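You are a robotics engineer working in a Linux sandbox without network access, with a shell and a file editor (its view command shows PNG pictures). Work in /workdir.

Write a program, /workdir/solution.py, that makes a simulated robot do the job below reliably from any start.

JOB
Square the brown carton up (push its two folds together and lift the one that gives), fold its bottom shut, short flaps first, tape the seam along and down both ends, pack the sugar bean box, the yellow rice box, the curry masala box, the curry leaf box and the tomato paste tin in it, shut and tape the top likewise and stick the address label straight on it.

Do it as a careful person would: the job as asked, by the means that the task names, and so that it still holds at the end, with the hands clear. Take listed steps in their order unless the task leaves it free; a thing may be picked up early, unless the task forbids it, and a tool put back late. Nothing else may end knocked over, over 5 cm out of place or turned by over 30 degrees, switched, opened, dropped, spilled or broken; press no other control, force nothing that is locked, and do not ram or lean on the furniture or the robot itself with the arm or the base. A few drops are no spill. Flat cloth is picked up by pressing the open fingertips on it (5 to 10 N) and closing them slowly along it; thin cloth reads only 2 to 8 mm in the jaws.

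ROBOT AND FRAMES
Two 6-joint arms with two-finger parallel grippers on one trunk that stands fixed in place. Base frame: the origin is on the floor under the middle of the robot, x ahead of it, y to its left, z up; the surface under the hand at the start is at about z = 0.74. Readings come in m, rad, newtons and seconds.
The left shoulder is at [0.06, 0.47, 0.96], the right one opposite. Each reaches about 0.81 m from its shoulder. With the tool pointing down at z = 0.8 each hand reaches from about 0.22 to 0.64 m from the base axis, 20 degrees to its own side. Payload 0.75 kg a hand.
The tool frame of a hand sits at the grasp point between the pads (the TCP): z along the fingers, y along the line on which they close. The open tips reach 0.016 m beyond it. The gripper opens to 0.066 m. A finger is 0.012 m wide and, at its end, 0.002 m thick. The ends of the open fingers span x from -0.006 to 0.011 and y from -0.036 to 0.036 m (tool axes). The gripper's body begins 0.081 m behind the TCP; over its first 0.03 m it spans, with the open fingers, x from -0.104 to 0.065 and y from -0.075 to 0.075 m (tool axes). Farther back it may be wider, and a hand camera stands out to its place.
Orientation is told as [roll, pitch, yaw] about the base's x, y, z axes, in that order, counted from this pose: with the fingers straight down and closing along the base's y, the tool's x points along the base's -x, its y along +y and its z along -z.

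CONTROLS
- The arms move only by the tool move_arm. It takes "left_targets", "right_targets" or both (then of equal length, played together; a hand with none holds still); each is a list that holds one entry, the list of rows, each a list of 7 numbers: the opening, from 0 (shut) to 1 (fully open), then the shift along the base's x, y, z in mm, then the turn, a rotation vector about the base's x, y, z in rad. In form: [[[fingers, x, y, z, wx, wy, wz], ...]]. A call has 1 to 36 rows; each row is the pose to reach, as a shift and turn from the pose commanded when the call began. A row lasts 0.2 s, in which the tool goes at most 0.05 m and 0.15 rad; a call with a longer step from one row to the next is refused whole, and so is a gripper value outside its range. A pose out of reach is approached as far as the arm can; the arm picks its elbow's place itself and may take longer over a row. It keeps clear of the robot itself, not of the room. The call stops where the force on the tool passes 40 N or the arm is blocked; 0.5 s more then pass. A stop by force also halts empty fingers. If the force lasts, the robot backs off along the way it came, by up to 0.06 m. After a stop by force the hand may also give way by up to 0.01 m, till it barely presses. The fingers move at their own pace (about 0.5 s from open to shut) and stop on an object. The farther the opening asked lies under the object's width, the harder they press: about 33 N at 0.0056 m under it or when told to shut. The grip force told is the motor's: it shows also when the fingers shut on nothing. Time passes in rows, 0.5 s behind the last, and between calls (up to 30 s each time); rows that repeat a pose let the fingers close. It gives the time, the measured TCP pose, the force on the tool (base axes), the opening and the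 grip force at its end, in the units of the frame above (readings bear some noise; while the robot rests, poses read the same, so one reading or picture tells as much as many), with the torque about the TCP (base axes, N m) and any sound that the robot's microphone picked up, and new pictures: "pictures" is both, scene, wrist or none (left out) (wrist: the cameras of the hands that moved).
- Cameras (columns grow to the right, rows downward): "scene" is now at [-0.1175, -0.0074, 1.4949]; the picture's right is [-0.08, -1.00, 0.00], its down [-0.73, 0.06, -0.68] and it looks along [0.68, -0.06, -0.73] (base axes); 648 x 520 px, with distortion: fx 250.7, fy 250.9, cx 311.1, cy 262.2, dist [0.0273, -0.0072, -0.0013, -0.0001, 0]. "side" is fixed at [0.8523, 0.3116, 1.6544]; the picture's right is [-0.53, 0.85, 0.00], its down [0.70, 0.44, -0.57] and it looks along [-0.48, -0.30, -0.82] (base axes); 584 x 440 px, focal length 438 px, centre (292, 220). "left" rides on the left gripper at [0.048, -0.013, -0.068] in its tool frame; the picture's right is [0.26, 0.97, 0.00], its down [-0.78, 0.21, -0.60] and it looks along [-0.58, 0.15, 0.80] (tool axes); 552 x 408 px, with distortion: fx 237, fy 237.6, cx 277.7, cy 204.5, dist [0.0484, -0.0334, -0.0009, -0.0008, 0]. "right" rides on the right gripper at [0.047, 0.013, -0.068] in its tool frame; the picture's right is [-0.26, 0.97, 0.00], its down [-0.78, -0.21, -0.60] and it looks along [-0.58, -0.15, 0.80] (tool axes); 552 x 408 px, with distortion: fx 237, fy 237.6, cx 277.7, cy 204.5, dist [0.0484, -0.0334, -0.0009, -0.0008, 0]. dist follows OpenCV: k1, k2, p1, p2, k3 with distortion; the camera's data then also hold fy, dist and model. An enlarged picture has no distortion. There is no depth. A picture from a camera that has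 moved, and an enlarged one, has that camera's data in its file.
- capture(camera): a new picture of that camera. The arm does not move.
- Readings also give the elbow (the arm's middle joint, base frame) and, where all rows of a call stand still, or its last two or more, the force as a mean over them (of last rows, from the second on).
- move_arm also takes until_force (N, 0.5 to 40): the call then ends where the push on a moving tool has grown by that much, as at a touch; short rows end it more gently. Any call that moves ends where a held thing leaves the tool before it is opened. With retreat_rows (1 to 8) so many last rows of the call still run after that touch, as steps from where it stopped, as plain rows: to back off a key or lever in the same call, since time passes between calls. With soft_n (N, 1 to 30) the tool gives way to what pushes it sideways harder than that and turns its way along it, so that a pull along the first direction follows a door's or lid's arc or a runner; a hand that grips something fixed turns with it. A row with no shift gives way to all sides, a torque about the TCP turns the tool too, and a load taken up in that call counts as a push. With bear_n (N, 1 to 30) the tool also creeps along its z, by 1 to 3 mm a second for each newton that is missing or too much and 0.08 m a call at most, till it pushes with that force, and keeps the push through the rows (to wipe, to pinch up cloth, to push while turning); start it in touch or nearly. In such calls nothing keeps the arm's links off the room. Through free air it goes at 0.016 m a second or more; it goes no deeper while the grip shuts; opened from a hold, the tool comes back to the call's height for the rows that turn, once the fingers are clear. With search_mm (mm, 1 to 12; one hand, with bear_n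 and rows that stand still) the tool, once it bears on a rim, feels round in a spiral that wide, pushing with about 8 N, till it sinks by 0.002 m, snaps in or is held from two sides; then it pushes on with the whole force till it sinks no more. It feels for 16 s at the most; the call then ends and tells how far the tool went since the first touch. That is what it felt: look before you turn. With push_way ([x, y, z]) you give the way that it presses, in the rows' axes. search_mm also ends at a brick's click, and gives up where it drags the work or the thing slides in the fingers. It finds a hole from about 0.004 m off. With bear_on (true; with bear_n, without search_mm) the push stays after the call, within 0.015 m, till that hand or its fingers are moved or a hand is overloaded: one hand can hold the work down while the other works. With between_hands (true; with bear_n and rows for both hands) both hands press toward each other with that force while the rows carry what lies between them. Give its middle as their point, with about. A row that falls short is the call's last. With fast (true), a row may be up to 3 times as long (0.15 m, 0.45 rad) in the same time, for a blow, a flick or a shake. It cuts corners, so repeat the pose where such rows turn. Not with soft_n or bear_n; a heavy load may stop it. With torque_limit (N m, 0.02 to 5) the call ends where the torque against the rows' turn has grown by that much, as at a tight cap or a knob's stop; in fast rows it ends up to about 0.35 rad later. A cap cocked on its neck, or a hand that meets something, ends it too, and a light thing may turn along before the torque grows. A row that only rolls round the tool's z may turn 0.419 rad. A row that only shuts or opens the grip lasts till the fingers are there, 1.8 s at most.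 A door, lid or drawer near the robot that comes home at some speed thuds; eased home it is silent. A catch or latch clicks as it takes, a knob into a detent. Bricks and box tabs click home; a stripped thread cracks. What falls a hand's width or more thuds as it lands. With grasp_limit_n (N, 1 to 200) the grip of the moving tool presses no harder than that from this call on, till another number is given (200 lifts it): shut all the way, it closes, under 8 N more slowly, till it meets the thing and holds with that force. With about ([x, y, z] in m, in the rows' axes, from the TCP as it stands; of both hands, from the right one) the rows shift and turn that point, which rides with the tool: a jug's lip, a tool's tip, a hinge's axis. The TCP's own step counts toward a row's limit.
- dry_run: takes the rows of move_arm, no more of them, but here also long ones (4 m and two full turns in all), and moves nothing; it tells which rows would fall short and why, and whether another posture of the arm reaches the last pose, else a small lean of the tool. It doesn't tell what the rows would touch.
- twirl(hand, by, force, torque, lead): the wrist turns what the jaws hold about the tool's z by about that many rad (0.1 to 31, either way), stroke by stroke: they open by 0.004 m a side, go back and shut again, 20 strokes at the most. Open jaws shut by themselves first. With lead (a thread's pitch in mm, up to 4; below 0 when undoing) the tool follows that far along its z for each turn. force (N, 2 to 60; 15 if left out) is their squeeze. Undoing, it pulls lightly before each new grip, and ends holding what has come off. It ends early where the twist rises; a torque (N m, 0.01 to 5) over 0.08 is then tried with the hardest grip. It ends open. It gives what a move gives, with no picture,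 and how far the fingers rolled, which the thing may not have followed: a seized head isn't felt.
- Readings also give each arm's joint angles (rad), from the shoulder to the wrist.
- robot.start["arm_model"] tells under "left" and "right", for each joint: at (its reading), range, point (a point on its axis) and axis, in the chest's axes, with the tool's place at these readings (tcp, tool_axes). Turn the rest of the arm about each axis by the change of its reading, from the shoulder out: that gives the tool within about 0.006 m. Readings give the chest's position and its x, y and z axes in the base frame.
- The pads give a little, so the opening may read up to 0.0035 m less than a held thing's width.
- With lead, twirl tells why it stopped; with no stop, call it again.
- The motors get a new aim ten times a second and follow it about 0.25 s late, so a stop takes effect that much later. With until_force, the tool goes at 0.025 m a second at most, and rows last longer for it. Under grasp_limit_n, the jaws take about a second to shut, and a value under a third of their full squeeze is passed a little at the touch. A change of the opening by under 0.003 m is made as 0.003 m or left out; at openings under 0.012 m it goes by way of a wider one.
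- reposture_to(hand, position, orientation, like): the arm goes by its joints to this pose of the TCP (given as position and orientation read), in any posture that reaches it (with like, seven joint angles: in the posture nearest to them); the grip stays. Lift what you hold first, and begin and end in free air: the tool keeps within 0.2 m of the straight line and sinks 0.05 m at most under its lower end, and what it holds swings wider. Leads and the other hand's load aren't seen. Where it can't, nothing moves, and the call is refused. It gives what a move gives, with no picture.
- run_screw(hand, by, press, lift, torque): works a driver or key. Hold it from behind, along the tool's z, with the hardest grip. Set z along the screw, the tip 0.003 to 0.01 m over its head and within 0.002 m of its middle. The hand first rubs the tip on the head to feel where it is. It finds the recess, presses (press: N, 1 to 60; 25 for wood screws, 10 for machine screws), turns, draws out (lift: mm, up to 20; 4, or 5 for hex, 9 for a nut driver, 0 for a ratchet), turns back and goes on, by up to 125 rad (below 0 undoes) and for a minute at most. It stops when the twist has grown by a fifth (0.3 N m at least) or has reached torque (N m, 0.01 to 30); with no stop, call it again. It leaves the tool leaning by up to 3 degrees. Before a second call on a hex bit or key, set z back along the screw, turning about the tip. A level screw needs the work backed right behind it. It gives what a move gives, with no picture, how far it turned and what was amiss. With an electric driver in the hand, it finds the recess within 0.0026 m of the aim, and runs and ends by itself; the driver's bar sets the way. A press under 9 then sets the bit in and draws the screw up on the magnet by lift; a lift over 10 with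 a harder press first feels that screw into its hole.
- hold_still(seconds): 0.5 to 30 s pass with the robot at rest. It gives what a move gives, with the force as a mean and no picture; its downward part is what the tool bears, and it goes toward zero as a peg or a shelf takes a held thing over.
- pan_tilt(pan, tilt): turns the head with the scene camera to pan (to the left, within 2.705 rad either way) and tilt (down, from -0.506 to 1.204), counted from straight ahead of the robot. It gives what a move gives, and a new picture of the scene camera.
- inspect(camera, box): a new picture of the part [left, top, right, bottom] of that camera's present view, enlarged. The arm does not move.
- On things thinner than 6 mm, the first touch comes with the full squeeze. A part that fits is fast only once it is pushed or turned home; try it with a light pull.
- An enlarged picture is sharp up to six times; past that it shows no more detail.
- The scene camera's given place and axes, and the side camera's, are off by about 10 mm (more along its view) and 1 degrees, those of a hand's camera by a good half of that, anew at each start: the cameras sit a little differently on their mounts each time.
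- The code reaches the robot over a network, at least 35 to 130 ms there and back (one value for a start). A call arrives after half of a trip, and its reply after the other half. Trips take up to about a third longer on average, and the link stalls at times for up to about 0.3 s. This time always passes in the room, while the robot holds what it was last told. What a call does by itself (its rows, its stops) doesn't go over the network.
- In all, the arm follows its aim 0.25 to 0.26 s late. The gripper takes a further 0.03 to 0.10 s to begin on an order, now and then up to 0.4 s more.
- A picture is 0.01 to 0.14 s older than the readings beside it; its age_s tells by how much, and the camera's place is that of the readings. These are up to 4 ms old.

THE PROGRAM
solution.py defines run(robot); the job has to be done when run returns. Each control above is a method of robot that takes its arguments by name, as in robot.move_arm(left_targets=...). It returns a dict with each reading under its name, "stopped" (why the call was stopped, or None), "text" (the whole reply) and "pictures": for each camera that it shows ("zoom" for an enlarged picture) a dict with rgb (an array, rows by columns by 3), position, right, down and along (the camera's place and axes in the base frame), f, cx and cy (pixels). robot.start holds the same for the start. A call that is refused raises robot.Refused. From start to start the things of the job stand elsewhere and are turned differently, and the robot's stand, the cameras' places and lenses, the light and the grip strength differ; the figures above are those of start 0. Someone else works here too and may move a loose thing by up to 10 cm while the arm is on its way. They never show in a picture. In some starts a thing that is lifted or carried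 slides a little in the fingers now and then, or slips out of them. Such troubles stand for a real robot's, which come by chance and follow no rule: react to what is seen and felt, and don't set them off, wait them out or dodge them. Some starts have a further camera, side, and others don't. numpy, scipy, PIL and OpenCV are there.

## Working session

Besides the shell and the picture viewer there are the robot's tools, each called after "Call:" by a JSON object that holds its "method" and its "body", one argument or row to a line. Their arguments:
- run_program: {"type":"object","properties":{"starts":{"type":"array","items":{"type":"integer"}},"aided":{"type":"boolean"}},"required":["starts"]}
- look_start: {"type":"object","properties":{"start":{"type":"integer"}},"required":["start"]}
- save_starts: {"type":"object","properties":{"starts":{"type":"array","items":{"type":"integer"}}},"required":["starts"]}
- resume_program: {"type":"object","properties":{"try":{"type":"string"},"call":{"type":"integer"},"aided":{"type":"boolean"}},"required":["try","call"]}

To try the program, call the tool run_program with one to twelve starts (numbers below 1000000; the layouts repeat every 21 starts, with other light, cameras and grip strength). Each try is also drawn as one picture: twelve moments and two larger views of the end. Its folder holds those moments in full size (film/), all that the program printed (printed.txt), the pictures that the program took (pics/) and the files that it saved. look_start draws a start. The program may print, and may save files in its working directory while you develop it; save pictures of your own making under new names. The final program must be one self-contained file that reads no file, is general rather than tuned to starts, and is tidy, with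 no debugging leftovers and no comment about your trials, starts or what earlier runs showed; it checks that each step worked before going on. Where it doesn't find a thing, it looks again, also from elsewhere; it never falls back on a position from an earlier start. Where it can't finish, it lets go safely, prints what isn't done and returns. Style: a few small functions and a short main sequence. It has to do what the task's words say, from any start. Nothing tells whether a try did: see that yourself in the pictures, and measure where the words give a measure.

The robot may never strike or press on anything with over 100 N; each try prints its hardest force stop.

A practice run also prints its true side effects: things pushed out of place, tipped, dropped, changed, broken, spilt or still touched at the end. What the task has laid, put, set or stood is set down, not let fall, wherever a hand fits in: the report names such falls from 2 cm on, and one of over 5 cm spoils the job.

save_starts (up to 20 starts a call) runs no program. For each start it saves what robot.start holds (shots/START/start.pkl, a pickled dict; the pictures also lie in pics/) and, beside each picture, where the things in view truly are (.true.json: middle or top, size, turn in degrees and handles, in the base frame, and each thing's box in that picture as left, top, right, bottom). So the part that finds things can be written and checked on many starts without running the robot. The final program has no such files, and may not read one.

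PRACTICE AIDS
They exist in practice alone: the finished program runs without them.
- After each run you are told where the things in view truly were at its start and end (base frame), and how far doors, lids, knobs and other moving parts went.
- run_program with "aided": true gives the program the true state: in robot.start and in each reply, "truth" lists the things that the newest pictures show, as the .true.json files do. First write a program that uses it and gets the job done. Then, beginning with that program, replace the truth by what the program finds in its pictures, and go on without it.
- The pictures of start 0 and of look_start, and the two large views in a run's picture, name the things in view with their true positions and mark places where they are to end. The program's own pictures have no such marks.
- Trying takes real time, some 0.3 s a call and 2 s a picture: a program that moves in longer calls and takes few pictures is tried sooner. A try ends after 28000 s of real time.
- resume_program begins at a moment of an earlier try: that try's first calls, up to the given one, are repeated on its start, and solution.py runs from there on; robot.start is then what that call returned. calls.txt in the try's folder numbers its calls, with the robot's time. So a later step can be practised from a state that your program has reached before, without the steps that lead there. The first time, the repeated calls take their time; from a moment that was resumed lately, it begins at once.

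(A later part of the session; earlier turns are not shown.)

View /workdir/tmp/m.png

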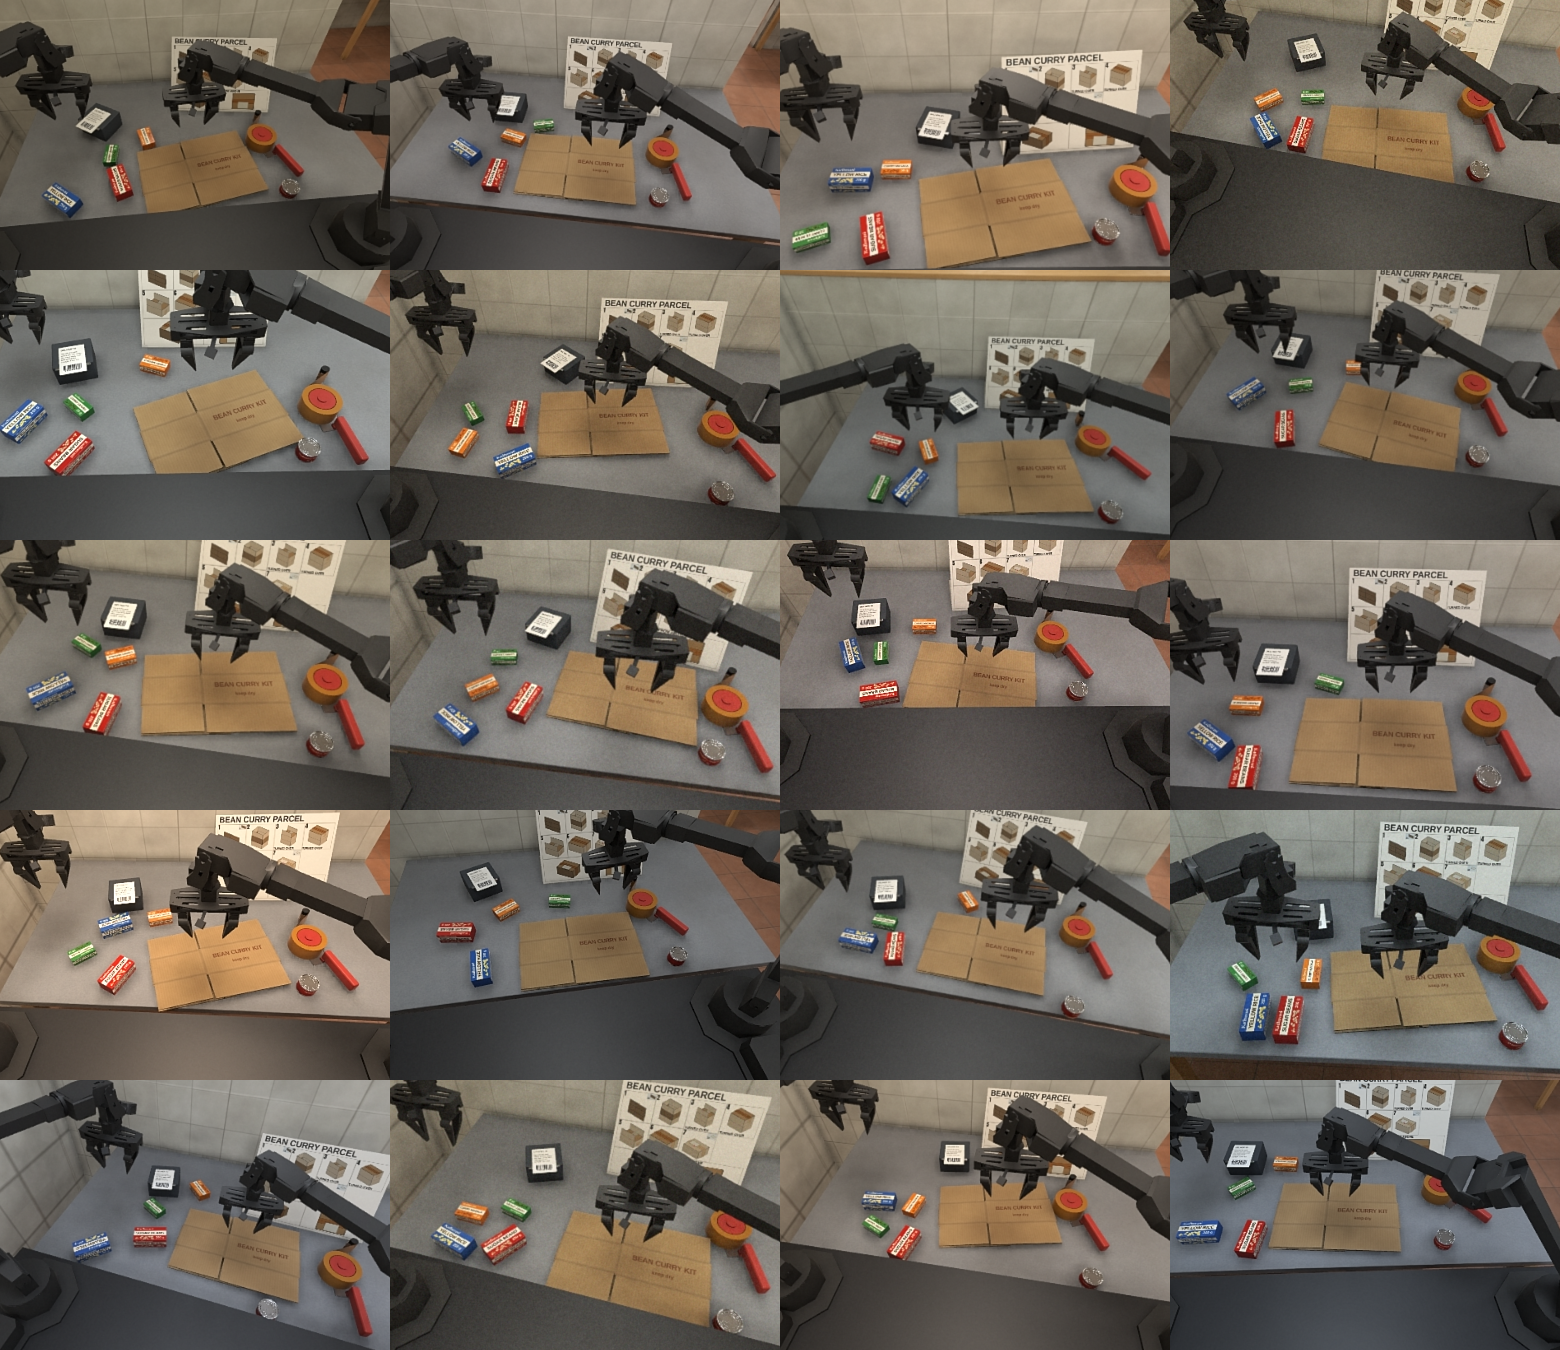

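View /workdir/tmp/side.png

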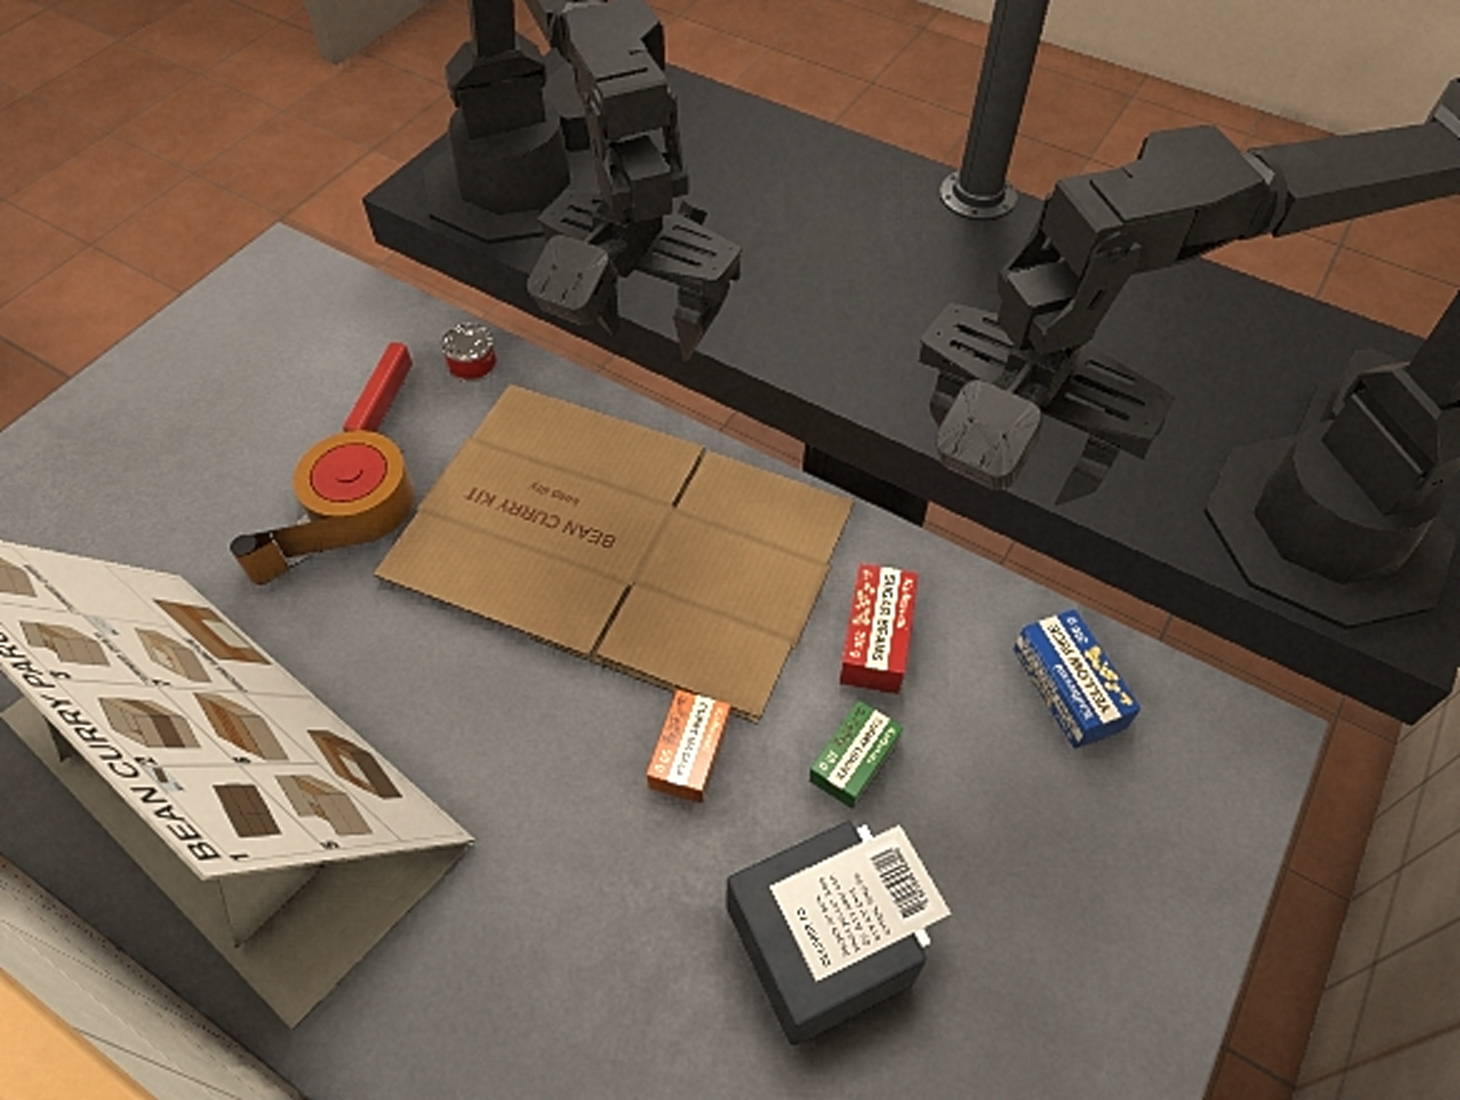

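```bash
cd /workdir && cat > solution.py <<'EOF'
import numpy as np, time, os, sys
from PIL import Image
def run(robot):
    print(sys.version, os.getcwd(), [m for m in dir(robot) if not m.startswith('__')])
    print(robot.start.get('truth'))
    rows=[[1,0,-i*25,i*5,0,0,0] for i in range(1,17)]
    rowl=[[1,0,i*15,i*5,0,0,0] for i in range(1,17)]
    r=robot.move_arm(right_targets=[rows],left_targets=[rowl],pictures='both')
    print(r['text'])
    print({k:v for k,v in r.items() if k not in('pictures','text')})
    r=robot.inspect(camera='scene',box=[295,160,415,255])
    print(r['text']); print({k:{a:b for a,b in v.items() if a!='rgb'} for k,v in r['pictures'].items()})
    r=robot.inspect(camera='side',box=[80,125,200,245])
    r=robot.inspect(camera='side',box=[280,320,400,425])
    r=robot.inspect(camera='scene',box=[360,240,460,335])
    r=robot.inspect(camera='scene',box=[190,220,270,280])
    r=robot.inspect(camera='scene',box=[250,250,410,350])
EOF
```

```text
(no output)
```

Call:
{"method": "run_program", "body": {
  "starts": [0],
  "aided": true
}}

```text
start 0: the program ran to its end; ended at 4 s after 7 calls; force stops 0; side effects: none; picture: runs/002_start0/film.png
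truly, at the start (base frame, m): brown carton middle [0.35, -0.03, 0.742], turned -81.0 degrees; sugar bean box middle [0.329, 0.158, 0.761], turned 20.0 degrees; brown carton inside top [0.306, -0.037, 0.828], turned -81.0 degrees; yellow rice box middle [0.282, 0.334, 0.761], turned -127.0 degrees; curry masala box middle [0.521, 0.071, 0.755], turned 15.0 degrees; curry leaf box middle [0.45, 0.199, 0.754], turned -3.0 degrees; tomato paste tin middle [0.252, -0.398, 0.759], turned -117.0 degrees; address label middle [0.581, 0.265, 0.815], turned -123.0 degrees; brown carton left wall middle [0.344, 0.005, 0.749], turned to 2.0 degrees (shut 90.0, open 0.0); brown carton front bottom flap middle [0.257, -0.045, 0.742], turned to 0.0 degrees (shut 90.0, open 0.0); brown carton left bottom flap middle [0.255, -0.01, 0.749], turned to 0.0 degrees (shut 90.0, open 0.0); brown carton back wall middle [0.378, -0.197, 0.752], turned to 178.0 degrees (shut 90.0, open 0.0); brown carton left top flap middle [0.433, 0.02, 0.749], turned to 0.0 degrees (shut 90.0, open 0.0); brown carton front top flap middle [0.442, -0.014, 0.742], turned to 0.0 degrees (shut 90.0, open 0.0); brown carton back bottom flap middle [0.285, -0.213, 0.752], turned to 0.0 degrees (shut 90.0, open 0.0); brown carton back top flap middle [0.47, -0.182, 0.752], turned to 0.0 degrees (shut 90.0, open 0.0)
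truly, at the end (base frame, m): brown carton middle [0.35, -0.03, 0.742], turned -81.0 degrees; sugar bean box middle [0.329, 0.158, 0.761], turned 20.0 degrees; brown carton inside top [0.306, -0.037, 0.828], turned -81.0 degrees; yellow rice box middle [0.282, 0.334, 0.761], turned -127.0 degrees; curry masala box middle [0.521, 0.071, 0.755], turned 15.0 degrees; curry leaf box middle [0.45, 0.199, 0.754], turned -3.0 degrees; tomato paste tin middle [0.252, -0.398, 0.759], turned -117.0 degrees; address label middle [0.581, 0.265, 0.815], turned -123.0 degrees; red tape gun middle [0.436, -0.388, 0.769], turned 19.0 degrees; brown carton right bottom flap middle [0.295, -0.247, 0.745], turned to -0.0 degrees (shut 90.0, open 0.0); brown carton right wall middle [0.383, -0.232, 0.745], turned to 2.0 degrees (shut 90.0, open 0.0)
truly, parts that move: brown carton left wall turns from 90 (shut) to 0 (open) degrees: 2 at the start, 2 to 2 on the way, 2 at the end; brown carton front bottom flap turns from 90 (shut) to 0 (open) degrees: 0 at the start, 0 to 0 on the way, 0 at the end; brown carton left bottom flap turns from 90 (shut) to 0 (open) degrees: 0 at the start, 0 to 0 on the way, 0 at the end; brown carton back wall turns from 90 (shut) to 0 (open) degrees: 178 at the start, 178 to 178 on the way, 178 at the end; brown carton left top flap turns from 90 (shut) to 0 (open) degrees: 0 at the start, 0 to 0 on the way, 0 at the end; brown carton front top flap turns from 90 (shut) to 0 (open) degrees: 0 at the start, 0 to 0 on the way, 0 at the end; brown carton back bottom flap turns from 90 (shut) to 0 (open) degrees: 0 at the start, 0 to 0 on the way, 0 at the end; brown carton back top flap turns from 90 (shut) to 0 (open) degrees: 0 at the start, 0 to 0 on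 the way, 0 at the end
 [-0.06, -0.14, 0.01], 'right_gripper_width': 0.066, 'right_grip_force': 0.0, 'right_joint angles': [-0.058, -0.216, 0.0, 1.658, 0.003, 1.733, -0.061], 'right_elbow': [0.0541, -0.4699, 1.2659], "left joints allow a turn about the tool's z of": [2.967, -2.967], "right joints allow a turn about the tool's z of": [2.967, -2.967], 'chest position': [-0.0001, -0.0002, 0.96], 'chest axes': [[1.0, 0.0, 0.0], [0.0, 1.0, 0.0], [0.0, 0.0, 1.0]], 'head pan, tilt': [-0.082, 0.824], 'truth': [{'name': 'brown carton', 'centre': [0.35, -0.03, 0.742], 'size': [0.24, 0.101, 0.004], 'yaw': -81.0, 'tilt': 0, 'foot_top_z': [0.74, 0.743]}, {'name': 'sugar bean box', 'centre': [0.329, 0.158, 0.761], 'size': [0.11, 0.056, 0.042], 'yaw': 20.0, 'tilt': 0, 'foot_top_z': [0.74, 0.782]}, {'name': 'brown carton inside', 'top': [0.306, -0.037, 0.828], 'size': [0.228, 0.158], 'yaw': -81.0}, {'name': 'yellow rice box', 'centre': [0.282, 0.334, 0.761], 'size': [0.11, 0.056, 0.042], 'yaw': -127.0, 'tilt': 0, 'foot_top_z': [0.74, 0.782]}, {'name': 'curry masala box', 'centre': [0.521, 0.071, 0.755], 'size': [0.085, 0.05, 0.03], 'yaw': 15.0, 'tilt': 0, 'foot_top_z': [0.74, 0.77]}, {'name': 'curry leaf box', 'centre': [0.45, 0.199, 0.754], 'size': [0.08, 0.046, 0.028], 'yaw': -3.0, 'tilt': 0, 'foot_top_z': [0.74, 0.768]}, {'name': 'tomato paste tin', 'centre': [0.252, -0.398, 0.759], 'size': [0.054, 0.054, 0.038], 'yaw': -117.0, 'tilt': 0, 'foot_top_z': [0.74, 0.778]}, {'name': 'address label', 'centre': [0.581, 0.265, 0.815], 'size': [0.076, 0.114, 0.0], 'yaw': -123.0, 'tilt': 0, 'foot_top_z': [0.814, 0.816]}, {'name': 'red tape gun', 'centre': [0.436, -0.388, 0.769], 'size': [0.307, 0.125, 0.058], 'yaw': 19.0, 'tilt': 0, 'foot_top_z': [0.74, 0.798], 'handles': [[0.354, -0.435, 0.769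]]}, {'name': 'brown carton right bottom flap', 'centre': [0.295, -0.247, 0.745], 'handles': [[0.256, -0.225, 0.744]], 'moves': 'turns', 'axis': [-0.16, 0.99, -0.03], 'pivot': [0.337, -0.24, 0.745], 'now': -0.0, 'shut_open': [90.0, 0.0]}, {'name': 'brown carton right wall', 'centre': [0.383, -0.232, 0.745], 'moves': 'turns', 'axis': [-0.99, -0.16, 0.0], 'pivot': [0.369, -0.148, 0.743], 'now': 2.0, 'shut_open': [90.0, 0.0]}]}
5.42 times; it has an f, cx and cy of its own
{'zoom': {'position': array([-0.1175, -0.0075,  1.4949]), 'right': array([-0.0828, -0.9966,  0.    ]), 'down': array([-0.7315,  0.0608, -0.6791]), 'along': array([ 0.6768, -0.0562, -0.734 ]), 'f': 1359.5, 'cx': 87.0, 'cy': 554.1, 'age_s': 0.013}}
```

```bash
cd /workdir && ls -R runs | head -60; cat runs/002_start0/calls.txt; head -c 3000 runs/002_start0/printed.txt
```

```text
runs:
002_start0

runs/002_start0:
calls.txt
film
film.png
pics
printed.txt
solution.py

runs/002_start0/film:
00_0s.png
01_0s.png
02_0s.png
03_4s.png
04_4s.png
05_4s.png
06_4s.png
07_4s.png
08_4s.png
09_4s.png
10_4s.png
11_4s.png

runs/002_start0/pics:
000_left.json
000_left.png
000_right.json
000_right.png
000_scene.json
000_scene.png
000_side.json
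000_side.png
001_left.json
001_left.png
001_right.json
001_right.png
001_scene.json
001_scene.png
002_zoom.json
002_zoom.png
003_zoom.json
003_zoom.png
004_zoom.json
004_zoom.png
005_zoom.json
005_zoom.png
006_zoom.json
006_zoom.png
007_zoom.json
007_zoom.png
1 3.8 s move_arm
2 3.8 s inspect
3 3.9 s inspect
4 3.9 s inspect
5 4.0 s inspect
6 4.0 s inspect
7 4.1 s inspect
3.13.15 (main, Aug  5 2026, 12:25:43) [GCC 15.3.0] /workdir/runs/002_start0 ['Refused', '_answer', '_n', 'start']
[{'name': 'brown carton', 'centre': [0.35, -0.03, 0.742], 'size': [0.24, 0.101, 0.004], 'yaw': -81.0, 'tilt': 0, 'foot_top_z': [0.74, 0.743]}, {'name': 'sugar bean box', 'centre': [0.329, 0.158, 0.761], 'size': [0.11, 0.056, 0.042], 'yaw': 20.0, 'tilt': 0, 'foot_top_z': [0.74, 0.782]}, {'name': 'brown carton inside', 'top': [0.306, -0.037, 0.828], 'size': [0.228, 0.158], 'yaw': -81.0}, {'name': 'yellow rice box', 'centre': [0.282, 0.334, 0.761], 'size': [0.11, 0.056, 0.042], 'yaw': -127.0, 'tilt': 0, 'foot_top_z': [0.74, 0.782]}, {'name': 'curry masala box', 'centre': [0.521, 0.071, 0.755], 'size': [0.085, 0.05, 0.03], 'yaw': 15.0, 'tilt': 0, 'foot_top_z': [0.74, 0.77]}, {'name': 'curry leaf box', 'centre': [0.45, 0.199, 0.754], 'size': [0.08, 0.046, 0.028], 'yaw': -3.0, 'tilt': 0, 'foot_top_z': [0.74, 0.768]}, {'name': 'tomato paste tin', 'centre': [0.252, -0.398, 0.759], 'size': [0.054, 0.054, 0.038], 'yaw': -117.0, 'tilt': 0, 'foot_top_z': [0.74, 0.778]}, {'name': 'address label', 'centre': [0.581, 0.265, 0.815], 'size': [0.076, 0.114, 0.0], 'yaw': -123.0, 'tilt': 0, 'foot_top_z': [0.814, 0.816]}, {'name': 'brown carton left wall', 'centre': [0.344, 0.005, 0.749], 'moves': 'turns', 'axis': [-0.99, -0.16, 0.0], 'pivot': [0.358, -0.079, 0.75], 'now': 2.0, 'shut_open': [90.0, 0.0]}, {'name': 'brown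 carton front bottom flap', 'centre': [0.257, -0.045, 0.742], 'handles': [[0.217, -0.012, 0.742]], 'moves': 'turns', 'axis': [-0.16, 0.99, 0.0], 'pivot': [0.3, -0.038, 0.742], 'now': 0.0, 'shut_open': [90.0, 0.0]}, {'name': 'brown carton left bottom flap', 'centre': [0.255, -0.01, 0.749], 'handles': [[0.225, -0.042, 0.75]], 'moves': 'turns', 'axis': [0.16, -0.99, 0.03], 'pivot': [0.298, -0.003, 0.749], 'now': 0.0, 'shut_open': [90.0, 0.0]}, {'name': 'brown carton back wall', 'centre': [0.378, -0.197, 0.752], 'moves': 'turns', 'axis': [-0.99, -0.16, 0.0], 'pivot': [0.397, -0.316, 0.75], 'now': 178.0, 'shut_open': [90.0, 0.0]}, {'name': 'brown carton left top flap', 'centre': [0.433, 0.02, 0.749], 'handles': [[0.467, 0.025, 0.749]], 'moves': 'turns', 'axis': [-0.16, 0.99, -0.03], 'pivot': [0.39, 0.013, 0.749], 'now': 0.0, 'shut_open': [90.0, 0.0]}, {'name': 'brown carton front top flap', 'centre': [0.442, -0.014, 0.742], 'handles': [[0.477, -0.009, 0.742]], 'moves': 'turns', 'axis': [0.16, -0.99, 0.0], 'pivot': [0.4, -0.021, 0.742], 'now': 0.0, 'shut_open': [90.0, 0.0]}, {'name': 'brown carton back bottom flap', 'centre': [0.285, -0.213, 0.752], 'handles': [[0.257, -0.257, 0.752]], 'moves': 'turns', 'axis': [0.16, -0.99, 0.0], 'pivot': [0.328, -0.206, 0.752], 'now': 0.0, 'shut_open': [90.0, 0.0]}, {'name': 'brown carton back top flap', 'centre': [0.47, -0.182, 0.752], 'handles': [[0.504, -0.176, 0.752]], 'moves': 'turns', 'axis': [-0.16, 0.99, 0.0], 'pivot': [0.428, -0.189, 0.752], 'now': 0.0, 'shut_open': [90.0, 0.0]}]
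t: 3.8
left_position: [
```

View /workdir/runs/002_start0/pics/002_zoom.png

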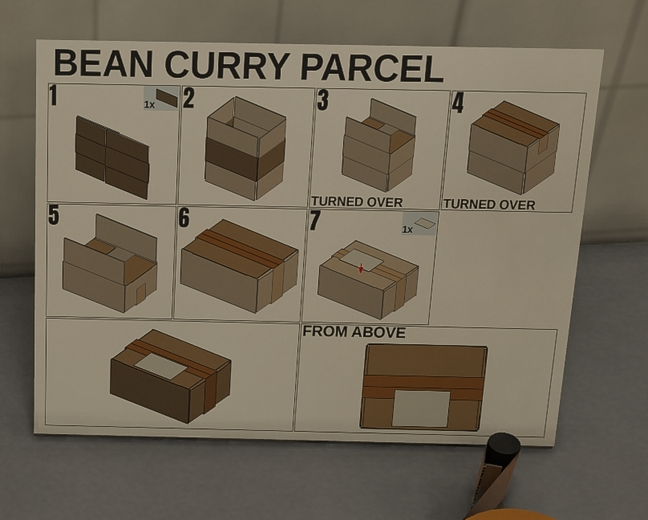

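View /workdir/runs/002_start0/pics/003_zoom.png

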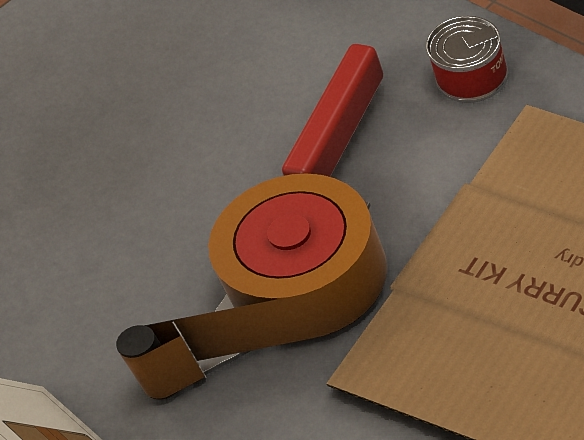

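View /workdir/runs/002_start0/pics/004_zoom.png

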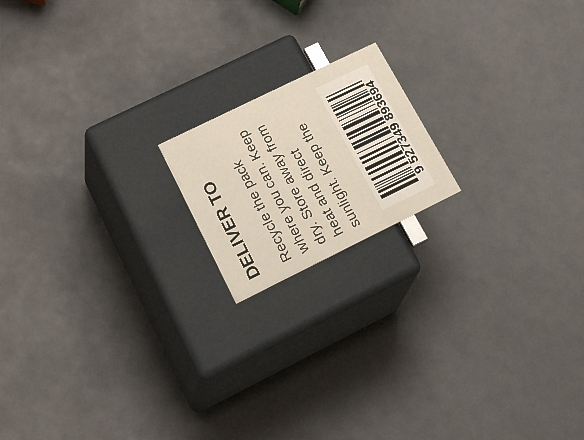

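View /workdir/runs/002_start0/pics/005_zoom.png

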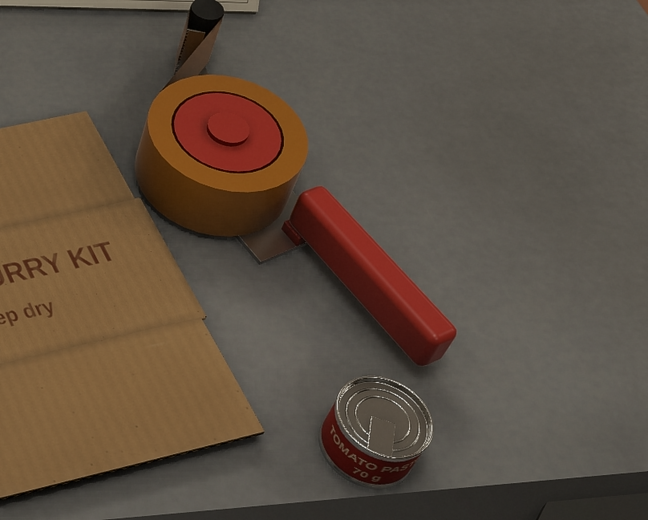

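View /workdir/runs/002_start0/film.png

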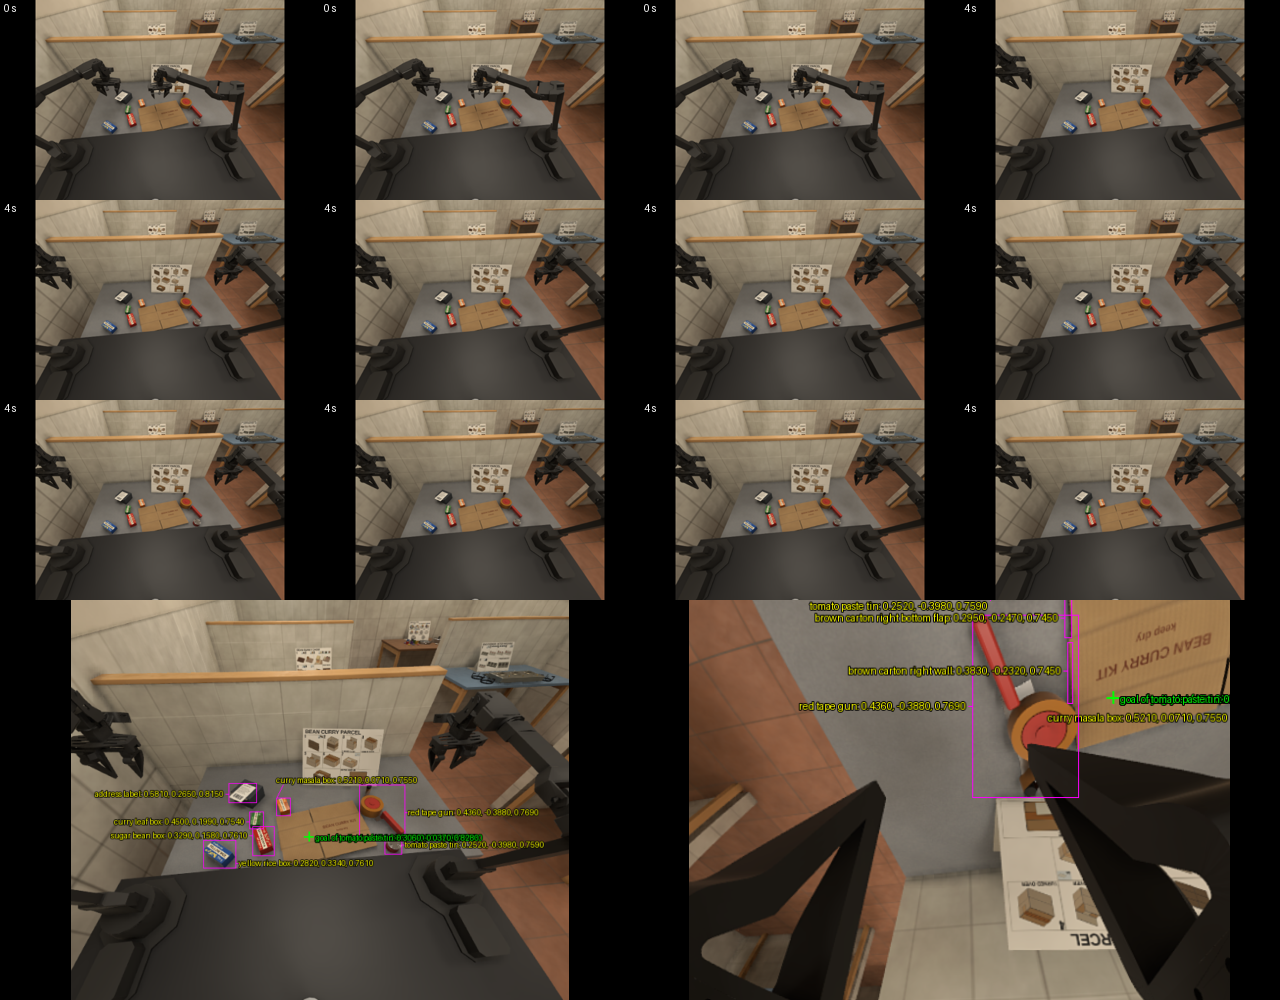

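```bash
cd /workdir && python3 -c "
import json,glob
for i in range(20):
    T={}
    for f in glob.glob(f'shots/{i}/pics/*.true.json'):
        for t in json.load(open(f))['things']: T[t['name']]=t
    print('---',i)
    for n in ['brown carton','red tape gun','address label','tomato paste tin','sugar bean box','yellow rice box','curry masala box','curry leaf box']:
        if n in T: t=T[n]; print(' ',n[:14].ljust(14),t['centre'],t['size'] if i<3 or n=='brown carton' else '',t['yaw'],t.get('handles',''))
    print('  ',[ (n[13:],t['now']) for n,t in T.items() if 'now' in t and t['now']!=0])
" | head -220
```

```text
--- 0
  brown carton   [0.35, -0.03, 0.742] [0.24, 0.101, 0.004] -81.0 
  address label  [0.581, 0.265, 0.815] [0.076, 0.114, 0.0] -123.0 
  tomato paste t [0.252, -0.398, 0.759] [0.054, 0.054, 0.038] -117.0 
  sugar bean box [0.329, 0.158, 0.761] [0.11, 0.056, 0.042] 20.0 
  yellow rice bo [0.282, 0.334, 0.761] [0.11, 0.056, 0.042] -127.0 
  curry masala b [0.521, 0.071, 0.755] [0.085, 0.05, 0.03] 15.0 
  curry leaf box [0.45, 0.199, 0.754] [0.08, 0.046, 0.028] -3.0 
   [('left wall', 2.0), ('back wall', 178.0)]
--- 1
  brown carton   [0.426, 0.125, 0.742] [0.24, 0.101, 0.004] -90.0 
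  address label  [0.641, 0.35, 0.815] [0.076, 0.114, 0.0] -90.0 
  tomato paste t [0.321, -0.235, 0.759] [0.054, 0.054, 0.038] -90.0 
  sugar bean box [0.341, 0.315, 0.761] [0.11, 0.056, 0.042] 0.0 
  yellow rice bo [0.427, 0.456, 0.761] [0.11, 0.056, 0.042] -118.0 
  curry masala b [0.52, 0.301, 0.755] [0.085, 0.05, 0.03] -105.0 
  curry leaf box [0.601, 0.196, 0.754] [0.08, 0.046, 0.028] -74.0 
   [('left wall', 2.0), ('back wall', 178.0), ('right wall', 2.0)]
--- 2
  brown carton   [0.361, -0.011, 0.742] [0.24, 0.101, 0.004] -81.0 
  address label  [0.635, 0.08, 0.815] [0.076, 0.114, 0.0] -104.0 
  tomato paste t [0.293, -0.354, 0.759] [0.054, 0.054, 0.038] -59.0 
  sugar bean box [0.286, 0.218, 0.761] [0.11, 0.056, 0.042] 17.0 
  yellow rice bo [0.464, 0.317, 0.761] [0.11, 0.056, 0.042] -90.0 
  curry masala b [0.504, 0.194, 0.755] [0.085, 0.05, 0.03] -90.0 
  curry leaf box [0.293, 0.375, 0.754] [0.08, 0.046, 0.028] 109.0 
   [('left wall', 2.0), ('back wall', 178.0)]
--- 3
  brown carton   [0.309, 0.06, 0.742] [0.24, 0.101, 0.004] -85.0 
  address label  [0.615, 0.319, 0.815]  -59.0 
  tomato paste t [0.264, -0.303, 0.759]  -68.0 
  sugar bean box [0.284, 0.253, 0.761]  0.0 
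  yellow rice bo [0.277, 0.369, 0.761]  44.0 
  curry masala b [0.401, 0.408, 0.755]  135.0 
  curry leaf box [0.447, 0.259, 0.754]  104.0 
   [('left wall', 2.0), ('back wall', 178.0)]
--- 4
  address label  [0.56, 0.312, 0.815]  -76.0 
  tomato paste t [0.271, -0.335, 0.759]  -90.0 
  sugar bean box [0.268, 0.277, 0.761]  145.0 
  yellow rice bo [0.376, 0.425, 0.761]  -30.0 
  curry masala b [0.588, 0.07, 0.755]  70.0 
  curry leaf box [0.427, 0.285, 0.754]  -133.0 
   [('left wall', 2.0), ('back wall', 178.0)]
--- 5
  brown carton   [0.451, 0.085, 0.742] [0.24, 0.101, 0.004] -81.0 
  address label  [0.675, 0.171, 0.815]  -126.0 
  tomato paste t [0.244, -0.338, 0.759]  -107.0 
  sugar bean box [0.434, 0.272, 0.761]  -175.0 
  yellow rice bo [0.271, 0.239, 0.761]  -56.0 
  curry masala b [0.317, 0.415, 0.755]  169.0 
  curry leaf box [0.436, 0.432, 0.754]  42.0 
   [('back wall', 178.0), ('left wall', 2.0)]
--- 6
  brown carton   [0.37, -0.054, 0.742] [0.24, 0.101, 0.004] -84.0 
  address label  [0.645, 0.067, 0.815]  -51.0 
  tomato paste t [0.26, -0.394, 0.759]  -61.0 
  sugar bean box [0.46, 0.331, 0.761]  -103.0 
  yellow rice bo [0.297, 0.207, 0.761]  -29.0 
  curry masala b [0.44, 0.176, 0.755]  24.0 
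  curry leaf box [0.283, 0.305, 0.754]  -5.0 
   [('back wall', 178.0), ('left wall', 2.0), ('right wall', 2.0)]
--- 7
  brown carton   [0.361, 0.025, 0.742] [0.24, 0.101, 0.004] -100.0 
  address label  [0.589, 0.342, 0.815]  -94.0 
  tomato paste t [0.269, -0.307, 0.759]  -114.0 
  sugar bean box [0.283, 0.276, 0.761]  15.0 
  yellow rice bo [0.401, 0.445, 0.761]  -36.0 
  curry masala b [0.582, 0.083, 0.755]  99.0 
  curry leaf box [0.467, 0.272, 0.754]  -73.0 
   [('left wall', 2.0), ('back wall', 178.0)]
--- 8
  brown carton   [0.389, 0.07, 0.742] [0.24, 0.101, 0.004] -80.0 
  address label  [0.591, 0.3, 0.815]  -90.0 
  tomato paste t [0.271, -0.285, 0.759]  -90.0 
  sugar bean box [0.267, 0.268, 0.761]  173.0 
  yellow rice bo [0.32, 0.43, 0.761]  132.0 
  curry masala b [0.472, 0.276, 0.755]  118.0 
  curry leaf box [0.504, 0.394, 0.754]  63.0 
   [('back wall', 178.0), ('left wall', 2.0)]
--- 9
  red tape gun   [0.425, -0.352, 0.769]  12.0 [[0.337, -0.389, 0.769]]
  address label  [0.688, 0.211, 0.815]  -108.0 
  tomato paste t [0.314, -0.283, 0.759]  -123.0 
  sugar bean box [0.403, 0.212, 0.761]  164.0 
  yellow rice bo [0.307, 0.378, 0.761]  59.0 
  curry masala b [0.444, 0.353, 0.755]  -50.0 
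  curry leaf box [0.578, 0.324, 0.754]  99.0 
   [('back wall', 178.0), ('left wall', 2.0)]
--- 10
  brown carton   [0.336, 0.034, 0.742] [0.24, 0.101, 0.004] -99.0 
  address label  [0.546, 0.312, 0.815]  -83.0 
  tomato paste t [0.266, -0.374, 0.759]  -97.0 
  sugar bean box [0.259, 0.241, 0.761]  100.0 
  yellow rice bo [0.412, 0.359, 0.761]  23.0 
  curry masala b [0.549, 0.122, 0.755]  -90.0 
  curry leaf box [0.425, 0.263, 0.754]  8.0 
   [('back wall', 178.0), ('left wall', 2.0)]
--- 11
  brown carton   [0.376, 0.075, 0.742] [0.24, 0.101, 0.004] -90.0 
  address label  [0.591, 0.3, 0.815]  -90.0 
  tomato paste t [0.271, -0.285, 0.759]  -90.0 
  sugar bean box [0.261, 0.299, 0.761]  -174.0 
  yellow rice bo [0.339, 0.416, 0.761]  -121.0 
  curry masala b [0.463, 0.358, 0.755]  91.0 
  curry leaf box [0.564, 0.127, 0.754]  -107.0 
   [('back wall', 178.0), ('left wall', 2.0)]
--- 12
  brown carton   [0.384, 0.025, 0.742] [0.24, 0.101, 0.004] -75.0 
  address label  [0.648, 0.272, 0.815]  -79.0 
  tomato paste t [0.317, -0.329, 0.759]  -52.0 
  sugar bean box [0.33, 0.243, 0.761]  -27.0 
  yellow rice bo [0.536, 0.292, 0.761]  116.0 
  curry masala b [0.584, 0.138, 0.755]  106.0 
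  curry leaf box [0.411, 0.381, 0.754]  128.0 
   [('left wall', 2.0), ('back wall', 178.0)]
--- 13
  brown carton   [0.379, -0.044, 0.742] [0.24, 0.101, 0.004] -91.0 
  address label  [0.697, 0.195, 0.815]  -67.0 
  tomato paste t [0.289, -0.435, 0.759]  74.0 
  sugar bean box [0.49, 0.284, 0.761]  83.0 
  yellow rice bo [0.336, 0.194, 0.761]  5.0 
  curry masala b [0.58, 0.117, 0.755]  121.0 
  curry leaf box [0.6, -0.086, 0.754]  79.0 
   [('back wall', 178.0), ('left wall', 2.0)]
--- 14
  brown carton   [0.426, 0.108, 0.742] [0.24, 0.101, 0.004] -92.0 
  address label  [0.563, 0.413, 0.815]  -73.0 
  tomato paste t [0.258, -0.256, 0.759]  -29.0 
  sugar bean box [0.353, 0.316, 0.761]  13.0 
  yellow rice bo [0.361, 0.446, 0.761]  88.0 
  curry masala b [0.631, 0.117, 0.755]  -144.0 
  curry leaf box [0.463, 0.393, 0.754]  88.0 
   [('back wall', 178.0), ('right wall', 2.0), ('left wall', 2.0)]
--- 15
  brown carton   [0.5, -0.039, 0.742] [0.24, 0.101, 0.004] -83.0 
  address label  [0.7, 0.152, 0.815]  -80.0 
  tomato paste t [0.352, -0.362, 0.759]  -66.0 
  sugar bean box [0.371, 0.172, 0.761]  0.0 
  yellow rice bo [0.377, 0.255, 0.761]  5.0 
  curry masala b [0.526, 0.137, 0.755]  1.0 
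  curry leaf box [0.51, 0.327, 0.754]  44.0 
   [('left wall', 2.0), ('back wall', 178.0)]
--- 16
  brown carton   [0.426, 0.072, 0.742] [0.24, 0.101, 0.004] -91.0 
  address label  [0.618, 0.316, 0.815]  -78.0 
  tomato paste t [0.231, -0.127, 0.759]  149.0 
  sugar bean box [0.374, 0.28, 0.761]  -72.0 
  yellow rice bo [0.278, 0.45, 0.761]  132.0 
  curry masala b [0.662, 0.176, 0.755]  43.0 
  curry leaf box [0.512, 0.318, 0.754]  59.0 
   [('back wall', 178.0), ('left wall', 2.0)]
--- 17
  brown carton   [0.344, 0.074, 0.742] [0.24, 0.101, 0.004] -91.0 
  address label  [0.606, 0.322, 0.815]  -69.0 
  tomato paste t [0.231, -0.248, 0.759]  164.0 
  sugar bean box [0.3, 0.341, 0.761]  -34.0 
  yellow rice bo [0.273, 0.48, 0.761]  -105.0 
  curry masala b [0.382, 0.482, 0.755]  -92.0 
  curry leaf box [0.431, 0.358, 0.754]  75.0 
   [('left wall', 2.0), ('back wall', 178.0)]
--- 18
  brown carton   [0.44, 0.067, 0.742] [0.24, 0.101, 0.004] -79.0 
  address label  [0.666, 0.172, 0.815]  -82.0 
  tomato paste t [0.246, -0.311, 0.759]  -86.0 
  sugar bean box [0.268, 0.264, 0.761]  -16.0 
  yellow rice bo [0.427, 0.407, 0.761]  -84.0 
  curry masala b [0.433, 0.28, 0.755]  -14.0 
  curry leaf box [0.323, 0.384, 0.754]  66.0 
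   [('left wall', 2.0), ('back wall', 178.0)]
--- 19
  brown carton   [0.432, 0.092, 0.742] [0.24, 0.101, 0.004] -94.0 
  address label  [0.646, 0.345, 0.815]  -92.0 
  tomato paste t [0.309, -0.321, 0.759]  -118.0 
  sugar bean box [0.329, 0.267, 0.761]  -9.0 
  yellow rice bo [0.358, 0.428, 0.761]  -88.0 
  curry masala b [0.663, 0.2, 0.755]  85.0 
  curry leaf box [0.545, 0.343, 0.754]  129.0 
   [('back wall', 178.0), ('left wall', 2.0)]
```

```bash
cd /workdir && grep -v "^\[{" runs/002_start0/printed.txt | cut -c1-1500 | head -40
```

```text
3.13.15 (main, Aug  5 2026, 12:25:43) [GCC 15.3.0] /workdir/runs/002_start0 ['Refused', '_answer', '_n', 'start']
t: 3.8
left_position: [0.3508, 0.4705, 1.1432]
left_orientation: [-0.003, 0.025, -0.004]
left_contact_force: [-0.6, -1.2, -4.1]
left_torque: [-0.02, -0.17, 0.0]
left_gripper_width: 0.066
left_grip_force: 0.0
left_joint angles: [-0.003, -0.178, 0.0, 1.489, 0.003, 1.855, -0.007]
left_elbow: [0.066, 0.47, 1.266]
right_position: [0.3444, -0.4857, 1.1047]
right_orientation: [0.005, 0.033, 0.002]
right_contact_force: [0.2, -0.3, -3.5]
right_torque: [-0.06, -0.14, 0.01]
right_gripper_width: 0.066
right_grip_force: 0.0
right_joint angles: [-0.058, -0.216, 0.0, 1.658, 0.003, 1.733, -0.061]
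right_elbow: [0.0541, -0.4699, 1.2659]
left joints allow a turn about the tool's z of: [2.967, -2.967]
right joints allow a turn about the tool's z of: [2.967, -2.967]
chest position: [-0.0001, -0.0002, 0.96]
chest axes: [[1.0, 0.0, 0.0], [0.0, 1.0, 0.0], [0.0, 0.0, 1.0]]
head pan, tilt: [-0.082, 0.824]
{'stopped': None, 't': 3.8, 'left_position': [0.3508, 0.4705, 1.1432], 'left_orientation': [-0.003, 0.025, -0.004], 'left_contact_force': [-0.6, -1.2, -4.1], 'left_torque': [-0.02, -0.17, 0.0], 'left_gripper_width': 0.066, 'left_grip_force': 0.0, 'left_joint angles': [-0.003, -0.178, 0.0, 1.489, 0.003, 1.855, -0.007], 'left_elbow': [0.066, 0.47, 1.266], 'right_position': [0.3444, -0.4857, 1.1047], 'right_orientation': [0.005, 0.033, 0.002], 'right_contact_force': [0.2, -0.3, -3.5], 'right_torque': [-0.06, -0.14, 0.01], 'right_gripper_width': 0.066, 'right_grip_force': 0.0, 'right_joint angles': [-0.058, -0.216, 0.0, 1.658, 0.003, 1.733, -0.061], 'right_elbow': [0.0541, -0.4699, 1.2659], "left joints allow a turn about the tool's z of": [2.967, -2.967], "right joints allow a turn about the tool's z of": [2.967, -2.967], 'chest position': [-0.0001, -0.0002, 0.96], 'chest axes': [[1.0, 0.0, 0.0], [0.0, 1.0, 0.0], [0.0, 0.0, 1.0]], 'head pan, tilt': [-0.082, 0.824], 'truth': [{'name': 'brown carton', 'centre': [0.35, -0.03, 0.742], 'size': [0.24, 0.101, 0.004], 'yaw': -81.0, 'tilt': 0, 'foot_top_z': [0.74, 0.743]}, {'name': 'sugar bean box', 'centre': [0.329, 0.158, 0.761], 'size': [0.11, 0.056, 0.042], 'yaw': 20.0, 'tilt': 0, 'foot_top_z': [0.74, 0.782]}, {'name': 'brown carton inside', 'top': [0.306, -0.037, 0.828], 'size': [0.228, 0.158], 'yaw': -81.0}, {'name': 'yellow rice box', 'centre': [0.282, 0.334, 0.761], 'size': [0.11, 0.056, 0.042], 'yaw': -127.0, 'tilt': 0, 'foot_to
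5.42 times; it has an f, cx and cy of its own
{'zoom': {'position': array([-0.1175, -0.0075,  1.4949]), 'right': array([-0.0828, -0.9966,  0.    ]), 'down': array([-0.7315,  0.0608, -0.6791]), 'along': array([ 0.6768, -0.0562, -0.734 ]), 'f': 1359.5, 'cx': 87.0, 'cy': 554.1, 'age_s': 0.013}}
```

```bash
mkdir -p /workdir/dev && cd /workdir && cat > dev/kin0.py <<'EOF'
import pickle, numpy as np
from scipy.spatial.transform import Rotation as Rot
s=pickle.load(open('shots/0/start.pkl','rb'))
def fk(m,q):
    T=np.eye(4); pts=[];axs=[]
    for i in range(7):
        a=np.array(m['axis'][i]);p=np.array(m['point'][i])
        pts.append(T[:3,:3]@p+T[:3,3]);axs.append(T[:3,:3]@a)
        if np.linalg.norm(a)<.5: continue
        R=Rot.from_rotvec(a/np.linalg.norm(a)*(q[i]-m['at'][i])).as_matrix()
        E=np.eye(4);E[:3,:3]=R;E[:3,3]=p-R@p
        T=T@E
    return T[:3,:3]@np.array(m['tcp'])+T[:3,3],T[:3,:3]@np.array(m['tool_axes']).T,np.array(pts),np.array(axs)
np.set_printoptions(precision=4,suppress=True)
for k in (0,3):
  s=pickle.load(open(f'shots/{k}/start.pkl','rb'))
  for h in('left','right'):
    p,R,P,A=fk(s['arm_model'][h],np.zeros(7))
    print(h,p);print(R);print(np.hstack([P,A]))
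EOF
python3 dev/kin0.py
```

```text
left [0.1194 0.47   0.7999]
[[ 1.      0.0008 -0.0009]
 [-0.0008  1.      0.    ]
 [ 0.0009 -0.      1.    ]]
[[ 0.06    0.47   -0.048   0.      0.     -1.    ]
 [ 0.06    0.47    0.     -0.0001  1.      0.    ]
 [ 0.06    0.47    0.      0.      0.      0.    ]
 [ 0.1195  0.47    0.3    -0.0001  1.      0.    ]
 [ 0.1196  0.47    0.5001  0.0001  0.     -1.    ]
 [ 0.1195  0.47    0.6001 -0.0001  1.      0.    ]
 [ 0.1194  0.47    0.7049  0.0001 -0.     -1.    ]]
right [ 0.1196 -0.4699  0.7997]
[[ 1.     -0.0007 -0.0006]
 [ 0.0007  1.      0.0001]
 [ 0.0006 -0.0001  1.    ]]
[[ 0.06   -0.47   -0.0481  0.      0.      1.    ]
 [ 0.06   -0.47    0.      0.0001  1.      0.    ]
 [ 0.06   -0.47    0.      0.      0.      0.    ]
 [ 0.1196 -0.47    0.3     0.0001  1.      0.    ]
 [ 0.1196 -0.47    0.5     0.0001  0.0001  1.    ]
 [ 0.1196 -0.47    0.6     0.0002  1.     -0.0001]
 [ 0.1197 -0.47    0.7047  0.0002  0.0001  1.    ]]
left [0.1194 0.47   0.7997]
[[ 1.      0.0008 -0.0008]
 [-0.0008  1.     -0.    ]
 [ 0.0008  0.      1.    ]]
[[ 0.06    0.47   -0.048   0.      0.     -1.    ]
 [ 0.06    0.47    0.     -0.      1.      0.    ]
 [ 0.06    0.47    0.      0.      0.      0.    ]
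 [ 0.1195  0.47    0.3    -0.      1.      0.    ]
 [ 0.1195  0.47    0.5    -0.0001  0.0001 -1.    ]
 [ 0.1195  0.47    0.6    -0.      1.     -0.    ]
 [ 0.1196  0.47    0.7047 -0.      0.     -1.0001]]
right [ 0.1193 -0.47    0.7999]
[[ 1.     -0.0009 -0.0009]
 [ 0.0009  1.      0.    ]
 [ 0.0009 -0.0001  1.    ]]
[[ 0.06   -0.47   -0.0481  0.      0.      1.    ]
 [ 0.06   -0.47    0.     -0.      1.      0.    ]
 [ 0.06   -0.47    0.      0.      0.      0.    ]
 [ 0.1195 -0.47    0.3    -0.      1.     -0.    ]
 [ 0.1195 -0.47    0.5    -0.0001  0.      1.    ]
 [ 0.1194 -0.47    0.6    -0.      1.     -0.    ]
 [ 0.1194 -0.47    0.7048 -0.0001  0.      1.    ]]
```

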